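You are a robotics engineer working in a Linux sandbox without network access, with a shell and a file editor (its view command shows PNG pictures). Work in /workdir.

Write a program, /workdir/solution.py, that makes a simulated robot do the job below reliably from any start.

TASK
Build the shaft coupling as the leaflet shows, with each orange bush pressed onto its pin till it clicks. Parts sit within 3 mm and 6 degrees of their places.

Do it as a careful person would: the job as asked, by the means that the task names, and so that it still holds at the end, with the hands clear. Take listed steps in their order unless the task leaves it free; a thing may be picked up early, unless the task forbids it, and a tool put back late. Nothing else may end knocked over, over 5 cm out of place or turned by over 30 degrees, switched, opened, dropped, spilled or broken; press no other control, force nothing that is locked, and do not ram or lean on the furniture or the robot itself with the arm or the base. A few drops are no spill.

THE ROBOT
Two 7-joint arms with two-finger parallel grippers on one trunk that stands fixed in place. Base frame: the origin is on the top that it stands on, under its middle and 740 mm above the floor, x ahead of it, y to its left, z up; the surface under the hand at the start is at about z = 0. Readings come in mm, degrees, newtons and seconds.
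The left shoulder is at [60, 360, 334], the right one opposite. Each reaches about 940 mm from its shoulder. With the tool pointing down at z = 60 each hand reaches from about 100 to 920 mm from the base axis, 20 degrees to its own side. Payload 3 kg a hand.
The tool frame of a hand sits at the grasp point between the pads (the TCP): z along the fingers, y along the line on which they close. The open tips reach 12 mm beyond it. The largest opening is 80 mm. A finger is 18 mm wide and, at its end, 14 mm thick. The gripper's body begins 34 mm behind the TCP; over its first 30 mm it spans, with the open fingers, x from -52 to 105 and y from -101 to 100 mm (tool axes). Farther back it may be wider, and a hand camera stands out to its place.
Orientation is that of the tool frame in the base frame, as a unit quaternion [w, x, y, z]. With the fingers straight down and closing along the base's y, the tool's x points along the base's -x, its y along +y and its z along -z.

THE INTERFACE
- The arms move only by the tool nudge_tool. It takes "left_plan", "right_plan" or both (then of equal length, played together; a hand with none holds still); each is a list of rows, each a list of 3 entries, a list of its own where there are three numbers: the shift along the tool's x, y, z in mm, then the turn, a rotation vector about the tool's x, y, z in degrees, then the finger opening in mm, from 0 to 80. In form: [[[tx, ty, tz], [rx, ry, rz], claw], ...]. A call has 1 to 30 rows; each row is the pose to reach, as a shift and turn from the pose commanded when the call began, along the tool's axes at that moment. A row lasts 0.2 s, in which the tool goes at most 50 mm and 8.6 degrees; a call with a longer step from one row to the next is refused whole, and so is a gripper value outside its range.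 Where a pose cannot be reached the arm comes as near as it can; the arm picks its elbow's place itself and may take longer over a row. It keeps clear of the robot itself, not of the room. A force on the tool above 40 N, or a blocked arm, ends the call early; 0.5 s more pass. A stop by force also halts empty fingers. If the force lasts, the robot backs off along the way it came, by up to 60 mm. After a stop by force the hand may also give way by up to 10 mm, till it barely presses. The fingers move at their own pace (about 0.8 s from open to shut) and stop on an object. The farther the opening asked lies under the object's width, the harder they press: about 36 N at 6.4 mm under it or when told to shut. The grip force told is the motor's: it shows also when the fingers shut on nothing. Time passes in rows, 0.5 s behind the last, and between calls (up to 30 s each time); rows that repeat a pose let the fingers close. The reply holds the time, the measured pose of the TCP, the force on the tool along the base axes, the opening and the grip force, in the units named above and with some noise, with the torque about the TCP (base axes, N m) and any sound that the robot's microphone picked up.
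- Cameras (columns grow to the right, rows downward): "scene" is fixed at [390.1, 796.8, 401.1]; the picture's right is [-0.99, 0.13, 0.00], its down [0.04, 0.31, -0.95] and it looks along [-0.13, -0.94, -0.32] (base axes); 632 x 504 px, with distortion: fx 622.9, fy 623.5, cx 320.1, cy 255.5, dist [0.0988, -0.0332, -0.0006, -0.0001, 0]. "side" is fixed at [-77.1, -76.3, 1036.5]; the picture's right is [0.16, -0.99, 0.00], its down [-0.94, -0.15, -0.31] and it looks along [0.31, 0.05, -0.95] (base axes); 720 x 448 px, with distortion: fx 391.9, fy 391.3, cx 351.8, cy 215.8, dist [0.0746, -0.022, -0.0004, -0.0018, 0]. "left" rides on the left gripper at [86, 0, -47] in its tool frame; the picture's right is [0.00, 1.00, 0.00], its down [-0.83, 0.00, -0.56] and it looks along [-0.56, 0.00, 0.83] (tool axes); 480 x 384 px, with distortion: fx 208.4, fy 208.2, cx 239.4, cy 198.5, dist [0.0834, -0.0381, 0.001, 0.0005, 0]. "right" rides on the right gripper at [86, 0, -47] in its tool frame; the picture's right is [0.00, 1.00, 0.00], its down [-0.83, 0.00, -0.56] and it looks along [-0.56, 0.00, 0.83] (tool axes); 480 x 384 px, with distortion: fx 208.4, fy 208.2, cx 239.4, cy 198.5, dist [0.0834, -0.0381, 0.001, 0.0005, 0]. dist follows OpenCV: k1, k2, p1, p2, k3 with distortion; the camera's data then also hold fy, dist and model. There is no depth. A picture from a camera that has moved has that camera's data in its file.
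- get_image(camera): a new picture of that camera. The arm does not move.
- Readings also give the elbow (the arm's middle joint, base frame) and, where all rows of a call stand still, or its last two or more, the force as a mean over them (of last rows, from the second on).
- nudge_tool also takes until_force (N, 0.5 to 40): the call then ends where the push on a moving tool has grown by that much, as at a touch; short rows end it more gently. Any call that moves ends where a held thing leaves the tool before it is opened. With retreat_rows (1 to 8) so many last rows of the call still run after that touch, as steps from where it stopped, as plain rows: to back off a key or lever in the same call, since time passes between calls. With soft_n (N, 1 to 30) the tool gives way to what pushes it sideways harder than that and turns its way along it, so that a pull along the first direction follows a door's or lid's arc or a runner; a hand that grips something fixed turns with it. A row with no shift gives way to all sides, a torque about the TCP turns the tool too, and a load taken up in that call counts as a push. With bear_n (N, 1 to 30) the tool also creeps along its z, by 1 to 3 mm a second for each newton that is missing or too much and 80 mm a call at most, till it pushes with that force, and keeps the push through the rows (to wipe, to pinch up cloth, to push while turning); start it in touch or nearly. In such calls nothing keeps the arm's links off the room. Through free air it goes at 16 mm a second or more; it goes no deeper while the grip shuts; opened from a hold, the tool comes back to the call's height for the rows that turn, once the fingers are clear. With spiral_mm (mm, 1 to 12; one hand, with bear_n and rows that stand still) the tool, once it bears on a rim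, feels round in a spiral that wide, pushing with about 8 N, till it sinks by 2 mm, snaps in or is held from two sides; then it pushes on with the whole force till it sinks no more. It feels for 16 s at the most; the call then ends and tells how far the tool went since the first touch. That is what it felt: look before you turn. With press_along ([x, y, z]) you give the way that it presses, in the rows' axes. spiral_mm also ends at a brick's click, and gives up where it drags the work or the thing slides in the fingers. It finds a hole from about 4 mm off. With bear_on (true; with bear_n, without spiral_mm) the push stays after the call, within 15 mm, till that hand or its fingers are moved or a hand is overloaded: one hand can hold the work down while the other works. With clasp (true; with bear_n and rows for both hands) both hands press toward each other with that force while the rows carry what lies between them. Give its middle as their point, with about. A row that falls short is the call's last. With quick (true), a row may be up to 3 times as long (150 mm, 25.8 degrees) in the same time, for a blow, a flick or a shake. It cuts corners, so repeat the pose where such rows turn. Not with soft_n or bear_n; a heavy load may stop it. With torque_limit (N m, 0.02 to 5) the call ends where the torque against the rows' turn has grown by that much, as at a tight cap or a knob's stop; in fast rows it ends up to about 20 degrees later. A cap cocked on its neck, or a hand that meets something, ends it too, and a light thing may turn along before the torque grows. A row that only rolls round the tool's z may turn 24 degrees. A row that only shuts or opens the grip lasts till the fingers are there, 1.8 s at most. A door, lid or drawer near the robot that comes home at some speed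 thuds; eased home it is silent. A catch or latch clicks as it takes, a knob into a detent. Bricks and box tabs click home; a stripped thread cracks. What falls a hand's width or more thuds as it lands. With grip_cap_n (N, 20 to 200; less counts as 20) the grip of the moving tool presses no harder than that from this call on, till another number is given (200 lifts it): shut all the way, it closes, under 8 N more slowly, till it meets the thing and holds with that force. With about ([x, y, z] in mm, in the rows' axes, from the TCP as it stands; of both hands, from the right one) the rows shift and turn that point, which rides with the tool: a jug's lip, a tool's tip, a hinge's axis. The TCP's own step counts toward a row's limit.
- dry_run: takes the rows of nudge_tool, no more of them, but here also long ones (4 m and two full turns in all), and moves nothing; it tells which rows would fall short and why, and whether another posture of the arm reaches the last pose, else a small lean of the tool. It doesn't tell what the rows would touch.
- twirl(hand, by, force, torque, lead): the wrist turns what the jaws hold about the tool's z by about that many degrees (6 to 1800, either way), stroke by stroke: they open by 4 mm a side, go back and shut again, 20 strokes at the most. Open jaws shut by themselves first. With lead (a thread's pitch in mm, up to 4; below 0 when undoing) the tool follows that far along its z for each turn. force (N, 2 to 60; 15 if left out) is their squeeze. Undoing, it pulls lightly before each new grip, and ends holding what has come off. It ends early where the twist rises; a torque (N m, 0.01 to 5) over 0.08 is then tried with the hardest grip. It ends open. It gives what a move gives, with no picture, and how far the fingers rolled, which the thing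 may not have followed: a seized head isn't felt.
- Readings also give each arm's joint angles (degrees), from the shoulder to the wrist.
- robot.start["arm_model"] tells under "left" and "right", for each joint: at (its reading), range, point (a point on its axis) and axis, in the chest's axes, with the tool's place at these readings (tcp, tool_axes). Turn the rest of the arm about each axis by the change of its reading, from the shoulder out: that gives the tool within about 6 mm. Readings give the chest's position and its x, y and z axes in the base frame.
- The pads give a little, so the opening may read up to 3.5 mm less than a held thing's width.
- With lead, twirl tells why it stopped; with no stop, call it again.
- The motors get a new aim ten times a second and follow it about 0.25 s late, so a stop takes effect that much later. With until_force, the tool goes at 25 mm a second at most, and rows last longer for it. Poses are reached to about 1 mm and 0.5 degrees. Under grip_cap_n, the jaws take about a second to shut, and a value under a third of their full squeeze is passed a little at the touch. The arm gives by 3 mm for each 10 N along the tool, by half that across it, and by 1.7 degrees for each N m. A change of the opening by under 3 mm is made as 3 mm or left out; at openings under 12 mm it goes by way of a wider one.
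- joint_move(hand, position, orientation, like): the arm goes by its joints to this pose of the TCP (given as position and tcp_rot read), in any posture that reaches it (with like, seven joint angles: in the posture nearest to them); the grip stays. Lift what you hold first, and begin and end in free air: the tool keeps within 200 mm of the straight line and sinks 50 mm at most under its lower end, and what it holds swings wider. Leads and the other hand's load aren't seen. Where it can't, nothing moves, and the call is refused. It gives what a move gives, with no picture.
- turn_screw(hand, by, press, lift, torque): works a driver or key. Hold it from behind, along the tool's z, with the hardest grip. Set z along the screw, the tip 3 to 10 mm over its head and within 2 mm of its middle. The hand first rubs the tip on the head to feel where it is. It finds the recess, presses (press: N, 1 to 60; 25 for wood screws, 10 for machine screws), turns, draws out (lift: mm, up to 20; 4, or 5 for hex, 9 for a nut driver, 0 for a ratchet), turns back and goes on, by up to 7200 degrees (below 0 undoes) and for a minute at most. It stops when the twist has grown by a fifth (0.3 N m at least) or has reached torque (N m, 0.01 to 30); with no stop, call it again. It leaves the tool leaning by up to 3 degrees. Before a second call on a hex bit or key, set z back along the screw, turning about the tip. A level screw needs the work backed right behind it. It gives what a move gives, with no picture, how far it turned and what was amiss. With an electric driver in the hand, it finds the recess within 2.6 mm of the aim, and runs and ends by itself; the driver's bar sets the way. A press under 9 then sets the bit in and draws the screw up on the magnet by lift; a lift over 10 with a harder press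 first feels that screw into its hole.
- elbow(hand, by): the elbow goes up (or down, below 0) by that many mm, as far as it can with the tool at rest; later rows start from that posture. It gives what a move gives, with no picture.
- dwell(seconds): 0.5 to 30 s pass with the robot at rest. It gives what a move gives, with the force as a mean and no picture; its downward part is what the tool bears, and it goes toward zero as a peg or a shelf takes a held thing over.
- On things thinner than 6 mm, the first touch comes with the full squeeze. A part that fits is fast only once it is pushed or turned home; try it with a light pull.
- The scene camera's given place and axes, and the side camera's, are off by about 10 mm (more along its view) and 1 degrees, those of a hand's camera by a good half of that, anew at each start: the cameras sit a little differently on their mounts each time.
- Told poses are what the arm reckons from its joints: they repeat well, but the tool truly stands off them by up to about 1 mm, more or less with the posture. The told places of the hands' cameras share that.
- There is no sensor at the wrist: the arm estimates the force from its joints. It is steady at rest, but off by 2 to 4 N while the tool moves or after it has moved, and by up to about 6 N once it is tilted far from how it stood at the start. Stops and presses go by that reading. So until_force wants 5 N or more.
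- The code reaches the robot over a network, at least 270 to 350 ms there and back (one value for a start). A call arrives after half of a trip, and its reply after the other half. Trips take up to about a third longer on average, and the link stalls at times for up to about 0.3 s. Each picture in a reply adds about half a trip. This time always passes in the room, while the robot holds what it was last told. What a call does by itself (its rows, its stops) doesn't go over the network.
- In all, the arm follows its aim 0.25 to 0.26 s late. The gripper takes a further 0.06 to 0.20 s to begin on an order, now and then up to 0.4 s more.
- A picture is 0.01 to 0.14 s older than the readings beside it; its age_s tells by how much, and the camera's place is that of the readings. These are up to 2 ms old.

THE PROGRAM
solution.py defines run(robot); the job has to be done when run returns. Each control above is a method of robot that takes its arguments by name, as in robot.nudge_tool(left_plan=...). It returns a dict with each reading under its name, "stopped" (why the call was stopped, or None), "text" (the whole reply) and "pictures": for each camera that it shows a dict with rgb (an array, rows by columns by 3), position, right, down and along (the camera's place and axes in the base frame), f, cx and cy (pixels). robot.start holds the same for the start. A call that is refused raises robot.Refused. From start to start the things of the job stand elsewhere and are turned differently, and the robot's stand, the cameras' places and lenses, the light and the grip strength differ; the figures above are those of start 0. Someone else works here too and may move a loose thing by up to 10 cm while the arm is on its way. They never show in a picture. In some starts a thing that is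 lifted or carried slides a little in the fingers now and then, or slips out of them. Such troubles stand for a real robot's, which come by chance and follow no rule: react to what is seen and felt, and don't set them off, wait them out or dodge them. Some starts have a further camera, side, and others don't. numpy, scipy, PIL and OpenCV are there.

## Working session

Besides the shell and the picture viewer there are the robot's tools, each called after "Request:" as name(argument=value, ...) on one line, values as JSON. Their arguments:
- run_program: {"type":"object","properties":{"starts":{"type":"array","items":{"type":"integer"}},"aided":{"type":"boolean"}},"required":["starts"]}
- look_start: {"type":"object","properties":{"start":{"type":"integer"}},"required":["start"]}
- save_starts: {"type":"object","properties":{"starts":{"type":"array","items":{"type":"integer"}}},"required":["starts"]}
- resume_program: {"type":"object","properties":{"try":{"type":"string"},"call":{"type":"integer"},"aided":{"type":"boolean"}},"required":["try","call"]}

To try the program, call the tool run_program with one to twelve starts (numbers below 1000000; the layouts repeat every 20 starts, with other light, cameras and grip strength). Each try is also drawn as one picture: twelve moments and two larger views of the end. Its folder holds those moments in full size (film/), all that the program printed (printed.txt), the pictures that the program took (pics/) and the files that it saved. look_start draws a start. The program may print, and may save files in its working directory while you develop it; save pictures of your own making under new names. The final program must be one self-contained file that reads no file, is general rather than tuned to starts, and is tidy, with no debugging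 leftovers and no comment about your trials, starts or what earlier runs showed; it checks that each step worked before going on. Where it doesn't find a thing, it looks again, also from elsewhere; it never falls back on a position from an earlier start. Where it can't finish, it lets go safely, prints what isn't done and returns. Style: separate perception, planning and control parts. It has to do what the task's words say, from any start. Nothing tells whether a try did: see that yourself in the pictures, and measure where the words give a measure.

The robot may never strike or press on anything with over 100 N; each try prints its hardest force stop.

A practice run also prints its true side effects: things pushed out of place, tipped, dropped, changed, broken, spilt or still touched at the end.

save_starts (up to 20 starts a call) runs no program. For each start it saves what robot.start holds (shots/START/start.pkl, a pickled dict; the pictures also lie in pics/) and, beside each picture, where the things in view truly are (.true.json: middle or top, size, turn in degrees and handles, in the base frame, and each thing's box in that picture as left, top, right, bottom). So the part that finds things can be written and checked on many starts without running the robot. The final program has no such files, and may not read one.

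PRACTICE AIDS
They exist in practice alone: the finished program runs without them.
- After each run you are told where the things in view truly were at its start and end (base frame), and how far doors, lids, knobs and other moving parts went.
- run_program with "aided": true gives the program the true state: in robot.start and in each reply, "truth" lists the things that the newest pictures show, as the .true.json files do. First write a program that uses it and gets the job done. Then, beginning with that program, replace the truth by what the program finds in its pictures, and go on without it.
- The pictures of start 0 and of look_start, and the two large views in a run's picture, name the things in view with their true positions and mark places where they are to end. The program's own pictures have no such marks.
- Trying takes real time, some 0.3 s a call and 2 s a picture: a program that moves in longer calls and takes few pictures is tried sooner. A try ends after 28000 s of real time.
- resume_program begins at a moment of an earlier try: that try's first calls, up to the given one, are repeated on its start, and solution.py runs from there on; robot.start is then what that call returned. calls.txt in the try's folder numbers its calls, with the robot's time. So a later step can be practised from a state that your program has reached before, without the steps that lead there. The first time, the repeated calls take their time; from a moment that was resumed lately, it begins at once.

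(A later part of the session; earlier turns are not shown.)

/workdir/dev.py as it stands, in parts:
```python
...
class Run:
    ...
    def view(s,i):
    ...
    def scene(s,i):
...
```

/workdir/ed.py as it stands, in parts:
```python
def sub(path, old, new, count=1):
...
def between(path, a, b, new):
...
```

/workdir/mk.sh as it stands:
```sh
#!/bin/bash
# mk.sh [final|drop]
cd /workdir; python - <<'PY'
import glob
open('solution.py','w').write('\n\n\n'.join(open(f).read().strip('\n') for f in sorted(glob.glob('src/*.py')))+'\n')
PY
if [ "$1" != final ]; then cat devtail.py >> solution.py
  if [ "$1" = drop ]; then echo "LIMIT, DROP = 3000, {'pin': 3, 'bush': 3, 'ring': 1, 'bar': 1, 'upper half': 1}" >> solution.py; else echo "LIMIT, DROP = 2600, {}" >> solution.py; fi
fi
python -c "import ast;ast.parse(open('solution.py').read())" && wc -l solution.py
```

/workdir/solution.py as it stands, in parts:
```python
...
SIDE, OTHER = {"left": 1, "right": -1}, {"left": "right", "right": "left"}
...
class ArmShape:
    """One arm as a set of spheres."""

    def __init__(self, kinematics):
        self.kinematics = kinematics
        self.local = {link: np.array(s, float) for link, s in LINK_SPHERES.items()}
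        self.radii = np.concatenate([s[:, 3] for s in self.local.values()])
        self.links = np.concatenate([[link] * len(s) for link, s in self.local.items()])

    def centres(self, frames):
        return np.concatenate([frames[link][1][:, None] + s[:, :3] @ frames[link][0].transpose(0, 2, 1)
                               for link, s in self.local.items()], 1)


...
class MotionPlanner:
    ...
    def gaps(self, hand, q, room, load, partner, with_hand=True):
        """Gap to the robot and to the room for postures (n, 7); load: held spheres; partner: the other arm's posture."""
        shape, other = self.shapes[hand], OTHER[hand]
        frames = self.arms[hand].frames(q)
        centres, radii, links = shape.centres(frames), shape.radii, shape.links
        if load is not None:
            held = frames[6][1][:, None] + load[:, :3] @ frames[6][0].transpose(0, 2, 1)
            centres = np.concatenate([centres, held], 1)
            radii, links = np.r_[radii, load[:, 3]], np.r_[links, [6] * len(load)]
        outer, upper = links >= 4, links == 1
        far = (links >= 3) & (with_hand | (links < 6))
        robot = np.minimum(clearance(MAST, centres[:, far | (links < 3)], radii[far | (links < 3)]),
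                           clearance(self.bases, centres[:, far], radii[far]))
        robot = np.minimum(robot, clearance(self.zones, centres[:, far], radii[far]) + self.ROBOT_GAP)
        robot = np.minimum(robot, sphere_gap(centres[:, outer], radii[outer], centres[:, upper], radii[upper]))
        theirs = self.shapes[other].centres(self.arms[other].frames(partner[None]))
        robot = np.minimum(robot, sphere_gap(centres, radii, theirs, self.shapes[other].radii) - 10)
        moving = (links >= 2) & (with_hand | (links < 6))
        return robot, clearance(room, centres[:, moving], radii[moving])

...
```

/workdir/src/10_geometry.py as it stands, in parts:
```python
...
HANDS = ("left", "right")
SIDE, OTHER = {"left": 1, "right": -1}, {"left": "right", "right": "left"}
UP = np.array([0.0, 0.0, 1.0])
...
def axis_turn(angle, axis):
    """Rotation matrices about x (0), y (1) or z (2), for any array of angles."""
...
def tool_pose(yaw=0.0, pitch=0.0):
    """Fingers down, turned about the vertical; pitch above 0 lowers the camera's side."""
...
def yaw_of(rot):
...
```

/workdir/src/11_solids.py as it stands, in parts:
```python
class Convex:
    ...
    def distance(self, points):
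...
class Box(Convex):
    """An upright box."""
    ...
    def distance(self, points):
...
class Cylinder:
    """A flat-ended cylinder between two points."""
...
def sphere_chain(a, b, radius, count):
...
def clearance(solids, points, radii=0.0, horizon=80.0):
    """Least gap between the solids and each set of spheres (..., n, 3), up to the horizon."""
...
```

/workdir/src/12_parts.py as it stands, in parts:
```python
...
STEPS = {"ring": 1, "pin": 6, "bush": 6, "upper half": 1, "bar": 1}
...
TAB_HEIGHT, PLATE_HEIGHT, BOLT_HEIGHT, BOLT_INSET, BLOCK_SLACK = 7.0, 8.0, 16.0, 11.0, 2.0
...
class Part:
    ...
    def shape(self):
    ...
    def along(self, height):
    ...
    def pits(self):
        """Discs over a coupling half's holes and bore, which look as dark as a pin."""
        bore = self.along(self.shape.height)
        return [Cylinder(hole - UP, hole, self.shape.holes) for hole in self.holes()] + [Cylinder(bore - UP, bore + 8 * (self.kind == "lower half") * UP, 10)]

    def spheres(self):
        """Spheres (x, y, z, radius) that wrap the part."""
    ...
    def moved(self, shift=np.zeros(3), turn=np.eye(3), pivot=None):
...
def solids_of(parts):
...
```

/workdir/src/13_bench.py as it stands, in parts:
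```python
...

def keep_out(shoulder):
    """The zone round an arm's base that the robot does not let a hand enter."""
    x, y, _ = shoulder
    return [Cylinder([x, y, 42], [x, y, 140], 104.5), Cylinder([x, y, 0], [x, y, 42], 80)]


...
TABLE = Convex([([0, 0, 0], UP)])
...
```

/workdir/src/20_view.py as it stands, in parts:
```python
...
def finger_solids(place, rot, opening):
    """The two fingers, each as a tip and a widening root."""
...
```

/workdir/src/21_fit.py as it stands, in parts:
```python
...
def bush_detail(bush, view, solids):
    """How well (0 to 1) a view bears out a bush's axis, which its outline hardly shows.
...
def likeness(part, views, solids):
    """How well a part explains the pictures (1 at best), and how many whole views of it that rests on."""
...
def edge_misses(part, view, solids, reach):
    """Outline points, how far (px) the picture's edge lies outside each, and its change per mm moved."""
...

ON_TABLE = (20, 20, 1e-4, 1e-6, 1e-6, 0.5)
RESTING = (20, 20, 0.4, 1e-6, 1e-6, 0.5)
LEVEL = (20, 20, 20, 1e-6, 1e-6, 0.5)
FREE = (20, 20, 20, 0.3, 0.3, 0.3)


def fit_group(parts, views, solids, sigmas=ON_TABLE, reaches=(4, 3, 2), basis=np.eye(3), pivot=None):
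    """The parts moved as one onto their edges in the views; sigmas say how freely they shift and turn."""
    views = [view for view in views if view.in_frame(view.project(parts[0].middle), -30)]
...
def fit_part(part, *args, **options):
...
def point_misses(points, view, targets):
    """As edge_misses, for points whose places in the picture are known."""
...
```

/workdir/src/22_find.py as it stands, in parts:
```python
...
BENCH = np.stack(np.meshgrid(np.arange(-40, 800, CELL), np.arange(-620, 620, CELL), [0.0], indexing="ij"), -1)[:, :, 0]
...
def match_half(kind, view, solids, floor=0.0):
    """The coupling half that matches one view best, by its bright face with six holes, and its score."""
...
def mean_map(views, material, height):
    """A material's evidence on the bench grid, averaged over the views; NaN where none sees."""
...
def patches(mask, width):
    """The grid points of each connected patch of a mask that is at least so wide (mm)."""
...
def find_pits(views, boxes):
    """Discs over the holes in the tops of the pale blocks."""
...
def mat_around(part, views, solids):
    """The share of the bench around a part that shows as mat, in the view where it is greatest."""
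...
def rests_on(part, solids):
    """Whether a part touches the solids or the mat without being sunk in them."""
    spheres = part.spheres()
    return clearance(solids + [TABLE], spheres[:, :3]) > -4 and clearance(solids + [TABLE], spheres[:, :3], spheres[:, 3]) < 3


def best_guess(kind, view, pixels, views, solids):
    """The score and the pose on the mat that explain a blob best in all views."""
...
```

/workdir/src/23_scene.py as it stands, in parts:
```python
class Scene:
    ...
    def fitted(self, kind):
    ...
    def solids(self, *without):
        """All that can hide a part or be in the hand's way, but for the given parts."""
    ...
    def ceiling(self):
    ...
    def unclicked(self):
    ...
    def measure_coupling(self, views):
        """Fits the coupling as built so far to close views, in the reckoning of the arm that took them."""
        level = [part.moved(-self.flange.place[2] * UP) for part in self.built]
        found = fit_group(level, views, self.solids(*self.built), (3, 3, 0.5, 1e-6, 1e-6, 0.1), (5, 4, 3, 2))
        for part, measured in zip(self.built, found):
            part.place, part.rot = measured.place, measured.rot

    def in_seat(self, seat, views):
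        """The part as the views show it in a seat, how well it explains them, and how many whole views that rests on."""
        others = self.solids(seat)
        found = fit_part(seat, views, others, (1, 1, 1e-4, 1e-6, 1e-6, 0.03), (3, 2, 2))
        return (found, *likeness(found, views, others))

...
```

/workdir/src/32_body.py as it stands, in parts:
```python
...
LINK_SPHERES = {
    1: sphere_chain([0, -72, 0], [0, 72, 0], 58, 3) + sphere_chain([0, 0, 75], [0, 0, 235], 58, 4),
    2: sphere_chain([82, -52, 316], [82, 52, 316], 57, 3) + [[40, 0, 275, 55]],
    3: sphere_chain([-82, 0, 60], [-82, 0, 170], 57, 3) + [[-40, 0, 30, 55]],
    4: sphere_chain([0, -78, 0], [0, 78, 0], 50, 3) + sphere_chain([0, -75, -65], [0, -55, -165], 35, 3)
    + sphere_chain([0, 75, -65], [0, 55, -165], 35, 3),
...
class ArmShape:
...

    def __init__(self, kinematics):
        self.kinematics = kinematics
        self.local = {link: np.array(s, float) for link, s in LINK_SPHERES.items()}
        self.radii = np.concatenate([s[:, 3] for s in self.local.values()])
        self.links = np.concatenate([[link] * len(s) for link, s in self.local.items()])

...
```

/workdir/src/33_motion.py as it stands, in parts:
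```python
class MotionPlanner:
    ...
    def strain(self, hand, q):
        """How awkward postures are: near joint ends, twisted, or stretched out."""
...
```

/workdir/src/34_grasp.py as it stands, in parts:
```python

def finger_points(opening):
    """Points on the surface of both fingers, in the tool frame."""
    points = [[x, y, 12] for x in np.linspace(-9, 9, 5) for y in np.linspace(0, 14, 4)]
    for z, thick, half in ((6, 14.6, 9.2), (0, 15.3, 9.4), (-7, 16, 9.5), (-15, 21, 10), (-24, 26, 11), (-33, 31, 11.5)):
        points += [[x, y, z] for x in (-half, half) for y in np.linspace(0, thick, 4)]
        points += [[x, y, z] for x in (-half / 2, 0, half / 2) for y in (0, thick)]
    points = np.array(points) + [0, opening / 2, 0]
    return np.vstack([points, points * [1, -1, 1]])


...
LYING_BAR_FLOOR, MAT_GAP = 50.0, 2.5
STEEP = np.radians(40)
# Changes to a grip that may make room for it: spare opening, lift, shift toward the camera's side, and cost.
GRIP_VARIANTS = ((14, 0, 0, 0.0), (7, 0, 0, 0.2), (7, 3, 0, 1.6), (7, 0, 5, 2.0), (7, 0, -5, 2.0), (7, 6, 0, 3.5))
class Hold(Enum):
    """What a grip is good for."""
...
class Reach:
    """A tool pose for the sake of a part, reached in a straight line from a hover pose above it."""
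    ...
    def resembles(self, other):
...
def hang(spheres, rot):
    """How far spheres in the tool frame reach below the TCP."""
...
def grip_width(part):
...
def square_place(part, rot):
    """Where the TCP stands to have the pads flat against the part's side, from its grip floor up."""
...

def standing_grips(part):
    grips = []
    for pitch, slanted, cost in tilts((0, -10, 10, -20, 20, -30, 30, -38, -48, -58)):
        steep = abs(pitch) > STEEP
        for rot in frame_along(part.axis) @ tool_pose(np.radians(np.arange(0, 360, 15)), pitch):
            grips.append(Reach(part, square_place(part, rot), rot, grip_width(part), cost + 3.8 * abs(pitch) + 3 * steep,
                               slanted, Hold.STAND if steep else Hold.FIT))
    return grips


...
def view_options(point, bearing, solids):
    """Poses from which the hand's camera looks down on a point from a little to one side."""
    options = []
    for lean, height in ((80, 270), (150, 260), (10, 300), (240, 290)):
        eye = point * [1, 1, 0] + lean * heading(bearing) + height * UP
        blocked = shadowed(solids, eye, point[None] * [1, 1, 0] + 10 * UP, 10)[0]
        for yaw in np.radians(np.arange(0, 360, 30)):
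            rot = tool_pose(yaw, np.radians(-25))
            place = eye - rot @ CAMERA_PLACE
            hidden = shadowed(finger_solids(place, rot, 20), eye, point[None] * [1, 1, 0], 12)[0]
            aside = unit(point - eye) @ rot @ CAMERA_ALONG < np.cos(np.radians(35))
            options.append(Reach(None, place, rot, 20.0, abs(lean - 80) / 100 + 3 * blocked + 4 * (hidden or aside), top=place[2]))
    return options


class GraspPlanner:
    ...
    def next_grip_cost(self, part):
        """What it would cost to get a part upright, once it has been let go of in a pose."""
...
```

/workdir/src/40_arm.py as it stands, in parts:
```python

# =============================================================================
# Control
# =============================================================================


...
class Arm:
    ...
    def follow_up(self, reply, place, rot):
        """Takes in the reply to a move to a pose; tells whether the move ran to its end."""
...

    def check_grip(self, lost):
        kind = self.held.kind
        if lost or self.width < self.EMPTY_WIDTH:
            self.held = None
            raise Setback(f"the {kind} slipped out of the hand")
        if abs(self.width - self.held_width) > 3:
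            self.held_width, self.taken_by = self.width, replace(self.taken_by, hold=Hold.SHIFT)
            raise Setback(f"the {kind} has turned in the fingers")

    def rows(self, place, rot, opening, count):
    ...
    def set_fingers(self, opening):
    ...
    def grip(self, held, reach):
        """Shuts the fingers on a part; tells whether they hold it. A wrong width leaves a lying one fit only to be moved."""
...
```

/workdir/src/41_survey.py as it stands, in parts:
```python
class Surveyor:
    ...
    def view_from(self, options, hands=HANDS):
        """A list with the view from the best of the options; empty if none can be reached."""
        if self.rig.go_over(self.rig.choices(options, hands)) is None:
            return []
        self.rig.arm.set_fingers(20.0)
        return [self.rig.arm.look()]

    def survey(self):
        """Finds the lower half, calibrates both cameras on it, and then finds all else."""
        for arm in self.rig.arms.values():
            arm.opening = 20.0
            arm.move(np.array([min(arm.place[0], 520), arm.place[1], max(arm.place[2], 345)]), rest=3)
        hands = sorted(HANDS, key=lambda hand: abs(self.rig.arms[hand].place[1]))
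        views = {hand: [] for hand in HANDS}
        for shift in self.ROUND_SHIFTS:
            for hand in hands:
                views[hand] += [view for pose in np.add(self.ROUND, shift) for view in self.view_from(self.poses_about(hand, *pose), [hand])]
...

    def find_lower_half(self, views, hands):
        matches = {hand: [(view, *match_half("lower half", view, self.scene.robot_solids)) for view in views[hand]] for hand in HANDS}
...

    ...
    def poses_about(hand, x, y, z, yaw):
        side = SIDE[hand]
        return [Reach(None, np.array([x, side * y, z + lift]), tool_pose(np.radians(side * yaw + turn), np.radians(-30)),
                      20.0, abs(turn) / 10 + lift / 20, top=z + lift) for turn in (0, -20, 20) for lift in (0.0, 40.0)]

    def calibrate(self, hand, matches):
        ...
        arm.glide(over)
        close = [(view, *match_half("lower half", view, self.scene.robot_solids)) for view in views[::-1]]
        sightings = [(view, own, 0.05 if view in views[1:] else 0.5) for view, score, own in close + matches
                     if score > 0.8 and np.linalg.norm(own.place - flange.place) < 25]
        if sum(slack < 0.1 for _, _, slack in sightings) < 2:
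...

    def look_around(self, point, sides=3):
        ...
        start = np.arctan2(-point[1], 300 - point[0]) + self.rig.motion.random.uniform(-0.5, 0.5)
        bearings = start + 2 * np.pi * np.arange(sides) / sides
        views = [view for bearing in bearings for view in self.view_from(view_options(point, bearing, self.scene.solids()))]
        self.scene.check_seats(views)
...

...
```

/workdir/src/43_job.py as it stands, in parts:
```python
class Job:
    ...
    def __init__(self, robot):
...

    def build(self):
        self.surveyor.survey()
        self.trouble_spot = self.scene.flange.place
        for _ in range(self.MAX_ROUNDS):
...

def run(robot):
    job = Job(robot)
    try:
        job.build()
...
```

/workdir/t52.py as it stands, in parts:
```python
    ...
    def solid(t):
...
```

```bash
cd /workdir && cp solution.py /tmp/before.py && for f in src/*.py; do awk -v f=$f 'length>120{print substr(f,5,2)":"NR": "$0}' $f; done; cat ed.py
```

```text
12:86:         rims = [self.along(end)[2] + side * radius * lean for radius, *ends in self.shape.sections for end in ends for side in (-1, 1)]
12:102:         return [Cylinder(hole - UP, hole, self.shape.holes) for hole in self.holes()] + [Cylinder(bore - UP, bore + 8 * (self.kind == "lower half") * UP, 10)]
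12:109:                 spheres += sphere_chain(self.along(low + radius / 2), self.along(high), radius + 1, int((high - low) / radius) + 2)
13:9:     return [Cylinder([x, y, 0], [x, y, z], 58), Cylinder([x, y, 0], [x, y, 60], 65), Cylinder([x, y, 0], [x, y, 30], 72),
13:10:             Box([x - 75, y], [160, 194], (0, 20)), Box([x - 65, y], [130, 150], (0, 100)), Box([x - 55, y], [110, 124], (0, 140))]
21:89:             total += share * (fill - leak) * (0.3 + 0.7 * bush_detail(part, view, solids) if part.kind == "bush" else 1.0)
21:169:         part = fit_part(part, [view], solids, (2, 2, 0.03, 0.01, 0.05, 0.1), basis=axis_turn(yaw_of(view.rot), 2), pivot=view.place)
21:191:             points, miss, gains = edge_misses(seen, view, (), reach) if reach else point_misses(seen.holes(), view, marks[index])
22:30:         scores.append(cv2.filter2D(face, -1, metal / metal.sum() - 0.65 * hole / hole.sum() - 0.35 * around / around.sum()))
22:143:         for points in patches((mean_map(views, "steel", top) < 0.6) & (box.distance(BENCH + box.centre[2] * UP) < -5), 5):
22:150:     """Each patch that has the colour and size of a kind of part and lies outside the solids: its pixels, and the share of mat round it."""
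22:196:     return clearance(solids + [TABLE], spheres[:, :3]) > -4 and clearance(solids + [TABLE], spheres[:, :3], spheres[:, 3]) < 3
22:204:         return score * min(1.0, weight / 0.8) * min(1.0, mat_around(part, views, solids) / 0.85) * rests_on(part, solids), part
22:218:     """The parts of a kind that the views show on the mat outside the known solids; any beyond those expected must show plainly."""
22:228:                 score, part = best_guess(kind, view, pixels, views, solids + solids_of(sure)) if mat > 0.6 else (0.0, None)
22:234:         if score > (0.55 if len(found) < expected else 0.75) and likeness(part, views, solids + solids_of(found))[0] > 0.5:
23:46:         return [kind for kind, count in STEPS.items() for _ in range(count - sum(p.kind == kind for p in self.built + self.loose))]
23:53:         return [bush for bush in self.fitted("bush") if all(np.linalg.norm(bush.place - place) > 15 for place in self.clicks)]
23:62:         self.pits = find_pits(views, [solid for solid in self.furniture if isinstance(solid, Box) and solid.top > PLATE_HEIGHT])
23:114:         """The part as the views show it in a seat, how well it explains them, and how many whole views that rests on."""
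33:25:         """Gap to the robot and to the room for postures (n, 7); load: held spheres; partner: the other arm's posture."""
34:6:     for z, thick, half in ((6, 14.6, 9.2), (0, 15.3, 9.4), (-7, 16, 9.5), (-15, 21, 10), (-24, 26, 11), (-33, 31, 11.5)):
34:94:     return [(np.radians(pitch), slanted, 0.2 * slanted) for pitch in pitches_deg for slanted in (False, True)[:1 + (abs(pitch) > 10)]]
34:107:             grips.append(Reach(part, square_place(part, rot), rot, grip_width(part), cost + 3.8 * abs(pitch) + 3 * steep,
34:120:                 grips.append(Reach(end, square_place(end, rot), rot, grip_width(end), cost + 9 * abs(pitch - best), slanted, Hold.STAND))
34:142:                 options.append(replace(grip, place=place, opening=grip.opening + spare, cost=grip.cost + cost, hold=hold))
34:207:             options.append(Reach(None, place, rot, 20.0, abs(lean - 80) / 100 + 3 * blocked + 4 * (hidden or aside), top=place[2]))
34:232:             return (places[:, None, None] + (local @ rots.transpose(0, 2, 1))[:, None] + rises).reshape(len(options), -1, 3)
34:249:             top = self.scene.ceiling() + self.motion.ROOM_GAP + hang(np.vstack([LINK_SPHERES[6], carried]), option.rot) + 4
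34:279:         cost = cost + np.maximum(45 - robot, 0) / 25 + np.maximum(motion.strain(hand, lower) - motion.strain(hand, q), 0)
40:69:         return [[(share * shift).tolist(), (share * turn).tolist(), float(opening)] for share in np.arange(1, count + 1) / count]
40:80:         return self.follow_up(self.robot.nudge_tool(**{self.hand + "_plan": rows + rows[-1:] * rest}, **options), place, rot)
40:107:         """Shuts the fingers on a part; tells whether they hold it. A wrong width leaves a lying one fit only to be moved."""
40:174:         fresh = (reach for reach in choices if not any(reach.hand == other.hand and reach.resembles(other) for other in tried))
41:31:                 views[hand] += [view for pose in np.add(self.ROUND, shift) for view in self.view_from(self.poses_about(hand, *pose), [hand])]
41:44:         matches = {hand: [(view, *match_half("lower half", view, self.scene.robot_solids)) for view in views[hand]] for hand in HANDS}
41:55:         return [Reach(None, np.array([x, side * y, z + lift]), tool_pose(np.radians(side * yaw + turn), np.radians(-30)),
41:62:         views = self.view_from([Reach(None, over, tool_pose(yaw), 20.0, 0.0, top=over[2]) for yaw in np.radians(np.arange(-90, 91, 30))], [hand])
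41:81:         views = [view for bearing in bearings for view in self.view_from(view_options(point, bearing, self.scene.solids()))]
42:8:     PUSHES = {"ring": (9.0,), "pin": (14.0, 20.0), "bush": (11.0, 16.0), "upper half": (12.0, 18.0), "bar": (12.0, 18.0)}
42:62:         """Brings the held part's foot to a height right over its seat as the views show that; returns the reach for it."""
42:102:         """Pushes the held part straight into its seat, and if it catches feels for the way; tells whether it went in."""
42:136:             choices = sorted(islice(choices, 24), key=lambda reach: reach.cost + self.planner.next_grip_cost(reach.part))
43:46:         """Fits a part of a kind, or stands one up or moves one out of the way for that; tells whether any could be taken."""
43:127:         faults += [f"{len(self.scene.unclicked())} x bush pressed, but not heard to click"] * bool(self.scene.unclicked())
def sub(path, old, new, count=1):
    path = path if '/' in path or path.endswith('.py') else __import__('glob').glob('src/%s*.py' % path)[0]
    s = open(path).read(); assert old in s, (path, old); open(path, 'w').write(s.replace(old, new, count))
def between(path, a, b, new):
    path = path if '/' in path or path.endswith('.py') else __import__('glob').glob('src/%s*.py' % path)[0]
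    s = open(path).read(); i = s.index(a); j = len(s) if b is None else s.index(b, i); open(path, 'w').write(s[:i] + new + s[j:])
```

```bash
cd /workdir && cp -r src bak/pre_tidy && cat > e.py <<'EOF'
from ed import *
sub('12','''        rims = [self.along(end)[2] + side * radius * lean for radius, *ends in self.shape.sections for end in ends for side in (-1, 1)]''',
'''        rims = [self.along(end)[2] + side * radius * lean
                for radius, *ends in self.shape.sections for end in ends for side in (-1, 1)]''')
sub('12','''        bore = self.along(self.shape.height)
        return [Cylinder(hole - UP, hole, self.shape.holes) for hole in self.holes()] + [Cylinder(bore - UP, bore + 8 * (self.kind == "lower half") * UP, 10)]''',
'''        bore, spigot = self.along(self.shape.height), 8 * (self.kind == "lower half")
        holes = [Cylinder(hole - UP, hole, self.shape.holes) for hole in self.holes()]
        return holes + [Cylinder(bore - UP, bore + spigot * UP, 10)]''')
sub('12','''                spheres += sphere_chain(self.along(low + radius / 2), self.along(high), radius + 1, int((high - low) / radius) + 2)''',
'''                count = int((high - low) / radius) + 2
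                spheres += sphere_chain(self.along(low + radius / 2), self.along(high), radius + 1, count)''')
between('13','''    return [Cylinder([x, y, 0], [x, y, z], 58)''','''

def keep_out''','''    column = [Cylinder([x, y, 0], [x, y, top], radius) for top, radius in ((z, 58), (60, 65), (30, 72))]
    return column + [Box([x - 75, y], [160, 194], (0, 20)), Box([x - 65, y], [130, 150], (0, 100)),
                     Box([x - 55, y], [110, 124], (0, 140))]
''')
sub('21','''            total += share * (fill - leak) * (0.3 + 0.7 * bush_detail(part, view, solids) if part.kind == "bush" else 1.0)''',
'''            detail = 0.3 + 0.7 * bush_detail(part, view, solids) if part.kind == "bush" else 1.0
            total += share * (fill - leak) * detail''')
sub('21','''        part = fit_part(part, [view], solids, (2, 2, 0.03, 0.01, 0.05, 0.1), basis=axis_turn(yaw_of(view.rot), 2), pivot=view.place)''',
'''        part = fit_part(part, [view], solids, IN_GRIP, basis=axis_turn(yaw_of(view.rot), 2), pivot=view.place)''')
sub('21','''ON_TABLE = (20, 20, 1e-4''','''# How freely a fit may shift a part along x, y and z (mm) and turn it about them.
ON_TABLE = (20, 20, 1e-4''')
sub('21','''FREE = (20, 20, 20, 0.3, 0.3, 0.3)
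''','''FREE = (20, 20, 20, 0.3, 0.3, 0.3)
IN_GRIP = (2, 2, 0.03, 0.01, 0.05, 0.1)
IN_FIXTURE = (3, 3, 0.5, 1e-6, 1e-6, 0.1)
IN_SEAT = (1, 1, 1e-4, 1e-6, 1e-6, 0.03)
''')
sub('23','(3, 3, 0.5, 1e-6, 1e-6, 0.1)','IN_FIXTURE')
sub('23','(1, 1, 1e-4, 1e-6, 1e-6, 0.03)','IN_SEAT',2)
sub('21','''            points, miss, gains = edge_misses(seen, view, (), reach) if reach else point_misses(seen.holes(), view, marks[index])''',
'''            if reach:
                points, miss, gains = edge_misses(seen, view, (), reach)
            else:
                points, miss, gains = point_misses(seen.holes(), view, marks[index])''')
sub('22','''        scores.append(cv2.filter2D(face, -1, metal / metal.sum() - 0.65 * hole / hole.sum() - 0.35 * around / around.sum()))''',
'''        pattern = metal / metal.sum() - 0.65 * hole / hole.sum() - 0.35 * around / around.sum()
        scores.append(cv2.filter2D(face, -1, pattern))''')
sub('22','''        for points in patches((mean_map(views, "steel", top) < 0.6) & (box.distance(BENCH + box.centre[2] * UP) < -5), 5):''',
'''        within = box.distance(BENCH + box.centre[2] * UP) < -5
        for points in patches((mean_map(views, "steel", top) < 0.6) & within, 5):''')
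sub('22','''"""Each patch that has the colour and size of a kind of part and lies outside the solids: its pixels, and the share of mat round it."""''',
'''"""Each patch outside the solids with a part's colour and size: its pixels, and the share of mat round it."""''')
sub('22','''    spheres = part.spheres()
    return clearance(solids + [TABLE], spheres[:, :3]) > -4 and clearance(solids + [TABLE], spheres[:, :3], spheres[:, 3]) < 3''',
'''    spheres, supports = part.spheres(), solids + [TABLE]
    return clearance(supports, spheres[:, :3]) > -4 and clearance(supports, spheres[:, :3], spheres[:, 3]) < 3''')
sub('22','''        return score * min(1.0, weight / 0.8) * min(1.0, mat_around(part, views, solids) / 0.85) * rests_on(part, solids), part''',
'''        trust = min(1.0, weight / 0.8) * min(1.0, mat_around(part, views, solids) / 0.85)
        return score * trust * rests_on(part, solids), part''')
sub('22','''"""The parts of a kind that the views show on the mat outside the known solids; any beyond those expected must show plainly."""''',
'''"""The parts of a kind on the mat outside the known solids; any beyond those expected must show plainly."""''')
sub('22','''                score, part = best_guess(kind, view, pixels, views, solids + solids_of(sure)) if mat > 0.6 else (0.0, None)
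                scored.append((score, part))
                if score > 0.8:
                    sure.append(part)''','''                if mat > 0.6:
                    score, part = best_guess(kind, view, pixels, views, solids + solids_of(sure))
                    scored.append((score, part))
                    sure += [part] * int(score > 0.8)''')
sub('22','''        if score > (0.55 if len(found) < expected else 0.75) and likeness(part, views, solids + solids_of(found))[0] > 0.5:''',
'''        needed = 0.55 if len(found) < expected else 0.75
        if score > needed and likeness(part, views, solids + solids_of(found))[0] > 0.5:''')
sub('23','''        return [kind for kind, count in STEPS.items() for _ in range(count - sum(p.kind == kind for p in self.built + self.loose))]''',
'''        return list((Counter(STEPS) - Counter(part.kind for part in self.built + self.loose)).elements())''')
sub('23','''        return [bush for bush in self.fitted("bush") if all(np.linalg.norm(bush.place - place) > 15 for place in self.clicks)]''',
'''        return [bush for bush in self.fitted("bush")
                if all(np.linalg.norm(bush.place - place) > 15 for place in self.clicks)]''')
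sub('23','''        self.pits = find_pits(views, [solid for solid in self.furniture if isinstance(solid, Box) and solid.top > PLATE_HEIGHT])''',
'''        blocks = [solid for solid in self.furniture if isinstance(solid, Box) and solid.top > PLATE_HEIGHT]
        self.pits = find_pits(views, blocks)''')
sub('23','''"""The part as the views show it in a seat, how well it explains them, and how many whole views that rests on."""''',
'''"""The part as the views show it in a seat, with its likeness and the weight of that."""''')
sub('33','''"""Gap to the robot and to the room for postures (n, 7); load: held spheres; partner: the other arm's posture."""''',
'''"""Gap to the robot and to the room for postures (n, 7), given held spheres and the other arm's posture."""''')
sub('34','''    for z, thick, half in ((6, 14.6, 9.2), (0, 15.3, 9.4), (-7, 16, 9.5), (-15, 21, 10), (-24, 26, 11), (-33, 31, 11.5)):''',
'''    for z, thick, half in FINGER_SECTIONS:''')
sub('34','''def finger_points(opening):''','''# A finger from its tip up: z, thickness and half its width.
FINGER_SECTIONS = ((6, 14.6, 9.2), (0, 15.3, 9.4), (-7, 16, 9.5), (-15, 21, 10), (-24, 26, 11), (-33, 31, 11.5))


def finger_points(opening):''')
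sub('34','''    return [(np.radians(pitch), slanted, 0.2 * slanted) for pitch in pitches_deg for slanted in (False, True)[:1 + (abs(pitch) > 10)]]''',
'''    return [(np.radians(pitch), slanted, 0.2 * slanted)
            for pitch in pitches_deg for slanted in (False, True) if abs(pitch) > 10 or not slanted]''')
sub('34','''def standing_grips(part):
''','''def standing_grips(part):
    """Grips all round an upright part, with the hand more and more tilted."""
''')
sub('34','''            grips.append(Reach(part, square_place(part, rot), rot, grip_width(part), cost + 3.8 * abs(pitch) + 3 * steep,
                               slanted, Hold.STAND if steep else Hold.FIT))''',
'''            grips.append(Reach(part, square_place(part, rot), rot, grip_width(part),
                               cost + 3.8 * abs(pitch) + 3 * steep, slanted, Hold.STAND if steep else Hold.FIT))''')
sub('34','''                grips.append(Reach(end, square_place(end, rot), rot, grip_width(end), cost + 9 * abs(pitch - best), slanted, Hold.STAND))''',
'''                grips.append(Reach(end, square_place(end, rot), rot, grip_width(end),
                                   cost + 9 * abs(pitch - best), slanted, Hold.STAND))''')
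sub('34','''                options.append(replace(grip, place=place, opening=grip.opening + spare, cost=grip.cost + cost, hold=hold))''',
'''                options.append(replace(grip, place=place, hold=hold,
                                       opening=grip.opening + spare, cost=grip.cost + cost))''')
sub('34','''            options.append(Reach(None, place, rot, 20.0, abs(lean - 80) / 100 + 3 * blocked + 4 * (hidden or aside), top=place[2]))''',
'''            cost = abs(lean - 80) / 100 + 3 * blocked + 4 * (hidden or aside)
            options.append(Reach(None, place, rot, LOOK_OPENING, cost, top=place[2]))''')
sub('34','finger_solids(place, rot, 20)','finger_solids(place, rot, LOOK_OPENING)')
sub('34','''STEEP = np.radians(40)
''','''# A grip tilted by more than this cannot seat a part.
STEEP = np.radians(40)
# The opening at which the fingers hide little of the camera's picture.
LOOK_OPENING = 20.0
''')
sub('34','''            return (places[:, None, None] + (local @ rots.transpose(0, 2, 1))[:, None] + rises).reshape(len(options), -1, 3)''',
'''            points = places[:, None, None] + (local @ rots.transpose(0, 2, 1))[:, None] + rises
            return points.reshape(len(options), -1, 3)''')
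sub('34','''            top = self.scene.ceiling() + self.motion.ROOM_GAP + hang(np.vstack([LINK_SPHERES[6], carried]), option.rot) + 4''',
'''            below = hang(np.vstack([LINK_SPHERES[6], carried]), option.rot)
            top = self.scene.ceiling() + self.motion.ROOM_GAP + below + 4''')
sub('34','''        cost = cost + np.maximum(45 - robot, 0) / 25 + np.maximum(motion.strain(hand, lower) - motion.strain(hand, q), 0)''',
'''        more_strain = np.maximum(motion.strain(hand, lower) - motion.strain(hand, q), 0)
        cost = cost + np.maximum(45 - robot, 0) / 25 + more_strain''')
sub('40','''        return [[(share * shift).tolist(), (share * turn).tolist(), float(opening)] for share in np.arange(1, count + 1) / count]''',
'''        shares = np.arange(1, count + 1) / count
        return [[(share * shift).tolist(), (share * turn).tolist(), float(opening)] for share in shares]''')
sub('40','''        return self.follow_up(self.robot.nudge_tool(**{self.hand + "_plan": rows + rows[-1:] * rest}, **options), place, rot)''',
'''        reply = self.robot.nudge_tool(**{self.hand + "_plan": rows + rows[-1:] * rest}, **options)
        return self.follow_up(reply, place, rot)''')
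sub('40','''"""Shuts the fingers on a part; tells whether they hold it. A wrong width leaves a lying one fit only to be moved."""''',
'''"""Shuts the fingers on a part; tells whether they hold it. A lying one held awry is only to be moved."""''')
sub('40','''        fresh = (reach for reach in choices if not any(reach.hand == other.hand and reach.resembles(other) for other in tried))''',
'''        fresh = (reach for reach in choices
                 if not any(reach.hand == other.hand and reach.resembles(other) for other in tried))''')
sub('40','''    def check_grip(self, lost):
''','''    def check_grip(self, lost):
        """Raises a setback if the held part has left the fingers or turned between them."""
''')
sub('41','''                views[hand] += [view for pose in np.add(self.ROUND, shift) for view in self.view_from(self.poses_about(hand, *pose), [hand])]''',
'''                for pose in np.add(self.ROUND, shift):
                    views[hand] += self.view_from(self.poses_about(hand, *pose), [hand])''')
sub('41','''        matches = {hand: [(view, *match_half("lower half", view, self.scene.robot_solids)) for view in views[hand]] for hand in HANDS}
''','''        """Takes the best match of the lower half in the hands' views and calibrates each hand on it."""
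        matches = {hand: self.matches(views[hand]) for hand in HANDS}
''')
sub('41','''        close = [(view, *match_half("lower half", view, self.scene.robot_solids)) for view in views[::-1]]
        sightings = [(view, own, 0.05 if view in views[1:] else 0.5) for view, score, own in close + matches
''','''        matches = self.matches(views[::-1]) + matches
        sightings = [(view, own, 0.05 if view in views[1:] else 0.5) for view, score, own in matches
''')
sub('41','''    def find_lower_half(self''','''    def matches(self, views):
        """Each view with the score and the pose of the lower half in it."""
        return [(view, *match_half("lower half", view, self.scene.robot_solids)) for view in views]

    def find_lower_half(self''')
sub('41','''        side = SIDE[hand]
        return [Reach(None, np.array([x, side * y, z + lift]), tool_pose(np.radians(side * yaw + turn), np.radians(-30)),
                      20.0, abs(turn) / 10 + lift / 20, top=z + lift) for turn in (0, -20, 20) for lift in (0.0, 40.0)]''',
'''        """A pose of the round for a hand, and some near it in case that one cannot be reached."""
        place, yaw = np.array([x, SIDE[hand] * y, z]), SIDE[hand] * yaw
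        return [Reach(None, place + lift * UP, tool_pose(*np.radians([yaw + turn, -30])), LOOK_OPENING,
                      abs(turn) / 10 + lift / 20, top=z + lift) for turn in (0, -20, 20) for lift in (0.0, 40.0)]''')
sub('41','''        views = self.view_from([Reach(None, over, tool_pose(yaw), 20.0, 0.0, top=over[2]) for yaw in np.radians(np.arange(-90, 91, 30))], [hand])''',
'''        rots = tool_pose(np.radians(np.arange(-90, 91, 30)))
        views = self.view_from([Reach(None, over, rot, LOOK_OPENING, 0.0, top=over[2]) for rot in rots], [hand])''')
sub('41','''        bearings = start + 2 * np.pi * np.arange(sides) / sides
        views = [view for bearing in bearings for view in self.view_from(view_options(point, bearing, self.scene.solids()))]''',
'''        views = []
        for bearing in start + 2 * np.pi * np.arange(sides) / sides:
            views += self.view_from(view_options(point, bearing, self.scene.solids()))''')
sub('41','set_fingers(20.0)','set_fingers(LOOK_OPENING)')
sub('41','arm.opening = 20.0','arm.opening = LOOK_OPENING')
sub('42','''    PUSHES = {"ring": (9.0,), "pin": (14.0, 20.0), "bush": (11.0, 16.0), "upper half": (12.0, 18.0), "bar": (12.0, 18.0)}''',
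'''    PUSHES = {"ring": (9.0,), "pin": (14.0, 20.0), "bush": (11.0, 16.0),
              "upper half": (12.0, 18.0), "bar": (12.0, 18.0)}''')
sub('42','''"""Brings the held part's foot to a height right over its seat as the views show that; returns the reach for it."""''',
'''"""Brings the held part's foot to a height over its seat as the views show it; returns the reach for that."""''')
sub('42','''"""Pushes the held part straight into its seat, and if it catches feels for the way; tells whether it went in."""''',
'''"""Pushes the held part into its seat, feeling for the way if it catches; tells whether it went in."""''')
sub('42','''            choices = sorted(islice(choices, 24), key=lambda reach: reach.cost + self.planner.next_grip_cost(reach.part))''',
'''            choices = sorted(islice(choices, 24), key=lambda way: way.cost + self.planner.next_grip_cost(way.part))''')
sub('43','''"""Fits a part of a kind, or stands one up or moves one out of the way for that; tells whether any could be taken."""''',
'''"""Fits a part of a kind, stands one up or clears the way for one; tells whether any could be taken."""''')
sub('43','''        faults += [f"{len(self.scene.unclicked())} x bush pressed, but not heard to click"] * bool(self.scene.unclicked())''',
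'''        if self.scene.unclicked():
            faults.append(f"{len(self.scene.unclicked())} x bush pressed, but not heard to click")''')
sub('43','''    def build(self):
''','''    def build(self):
        """Surveys the bench and then goes on till the job is done or nothing more can be done."""
''')
sub('43','''def run(robot):
''','''def run(robot):
    """Builds the coupling, leaves the hands clear and prints the outcome."""
''')
sub('30','''# =============================================================================

class Kinematics''','''# =============================================================================


class Kinematics''')
sub('32','''        self.kinematics = kinematics
''','')
sub('32','def __init__(self, kinematics):','def __init__(self):')
EOF
python e.py; grep -n "shapes\[" src/33*; grep -n "ArmShape" src/*
```

```text
26:        shape, other = self.shapes[hand], OTHER[hand]
39:        theirs = self.shapes[other].centres(self.arms[other].frames(partner[None]))
40:        robot = np.minimum(robot, sphere_gap(centres, radii, theirs, self.shapes[other].radii) - 10)
src/32_body.py:16:class ArmShape:
src/33_motion.py:12:        self.shapes = {hand: ArmShape(self.arms[hand]) for hand in HANDS}
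```

```bash
cd /workdir && cat > e.py <<'EOF'
from ed import *
sub('33','self.shapes = {hand: ArmShape(self.arms[hand]) for hand in HANDS}','self.shape = ArmShape()')
sub('33','shape, other = self.shapes[hand], OTHER[hand]','shape, other = self.shape, OTHER[hand]')
sub('33','self.shapes[other].centres','shape.centres')
sub('33','self.shapes[other].radii','shape.radii')
sub('32','"""One arm as a set of spheres."""','"""An arm as a set of spheres."""')
EOF
python e.py; sed -i 's/\.shapes\[[a-z]*\]/.shape/g' t52.py; ./mk.sh final; python lint.py; awk 'length>120' solution.py; ./mk.sh; python t55.py | head -1; timeout 300 python t48.py 022_start10[13]
```

```text
2304 solution.py
unused ['run']
undefined []
nodoc ['distance', 'crossing', 'distort', 'read']
long Counter({100: 101, 110: 75, 120: 6})
2402 solution.py
640 [([420, 420, 230], 0, np.float64(0.4)), ([500, 340, 300], 70, np.float64(2.7)), ([280, 400, 230], 0, np.float64(1.1)), ([170, 160, 230], -60, np.float64(1.0)), ([260, 40, 230], -30, np.float64(0.5)), ([420, 170, 230], 0, np.float64(0.7))]
022_start101 wall 434.0 lf [646.  98.] 15 [] upper [array([-1.38, -1.87, -0.  ])] [('pin', array([586.15, 383.58,   9.16]), 16)]
022_start103 wall 436.0 lf [505.   6.] 15 [] upper [array([-1.1 ,  0.89, -0.  ])] []
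```

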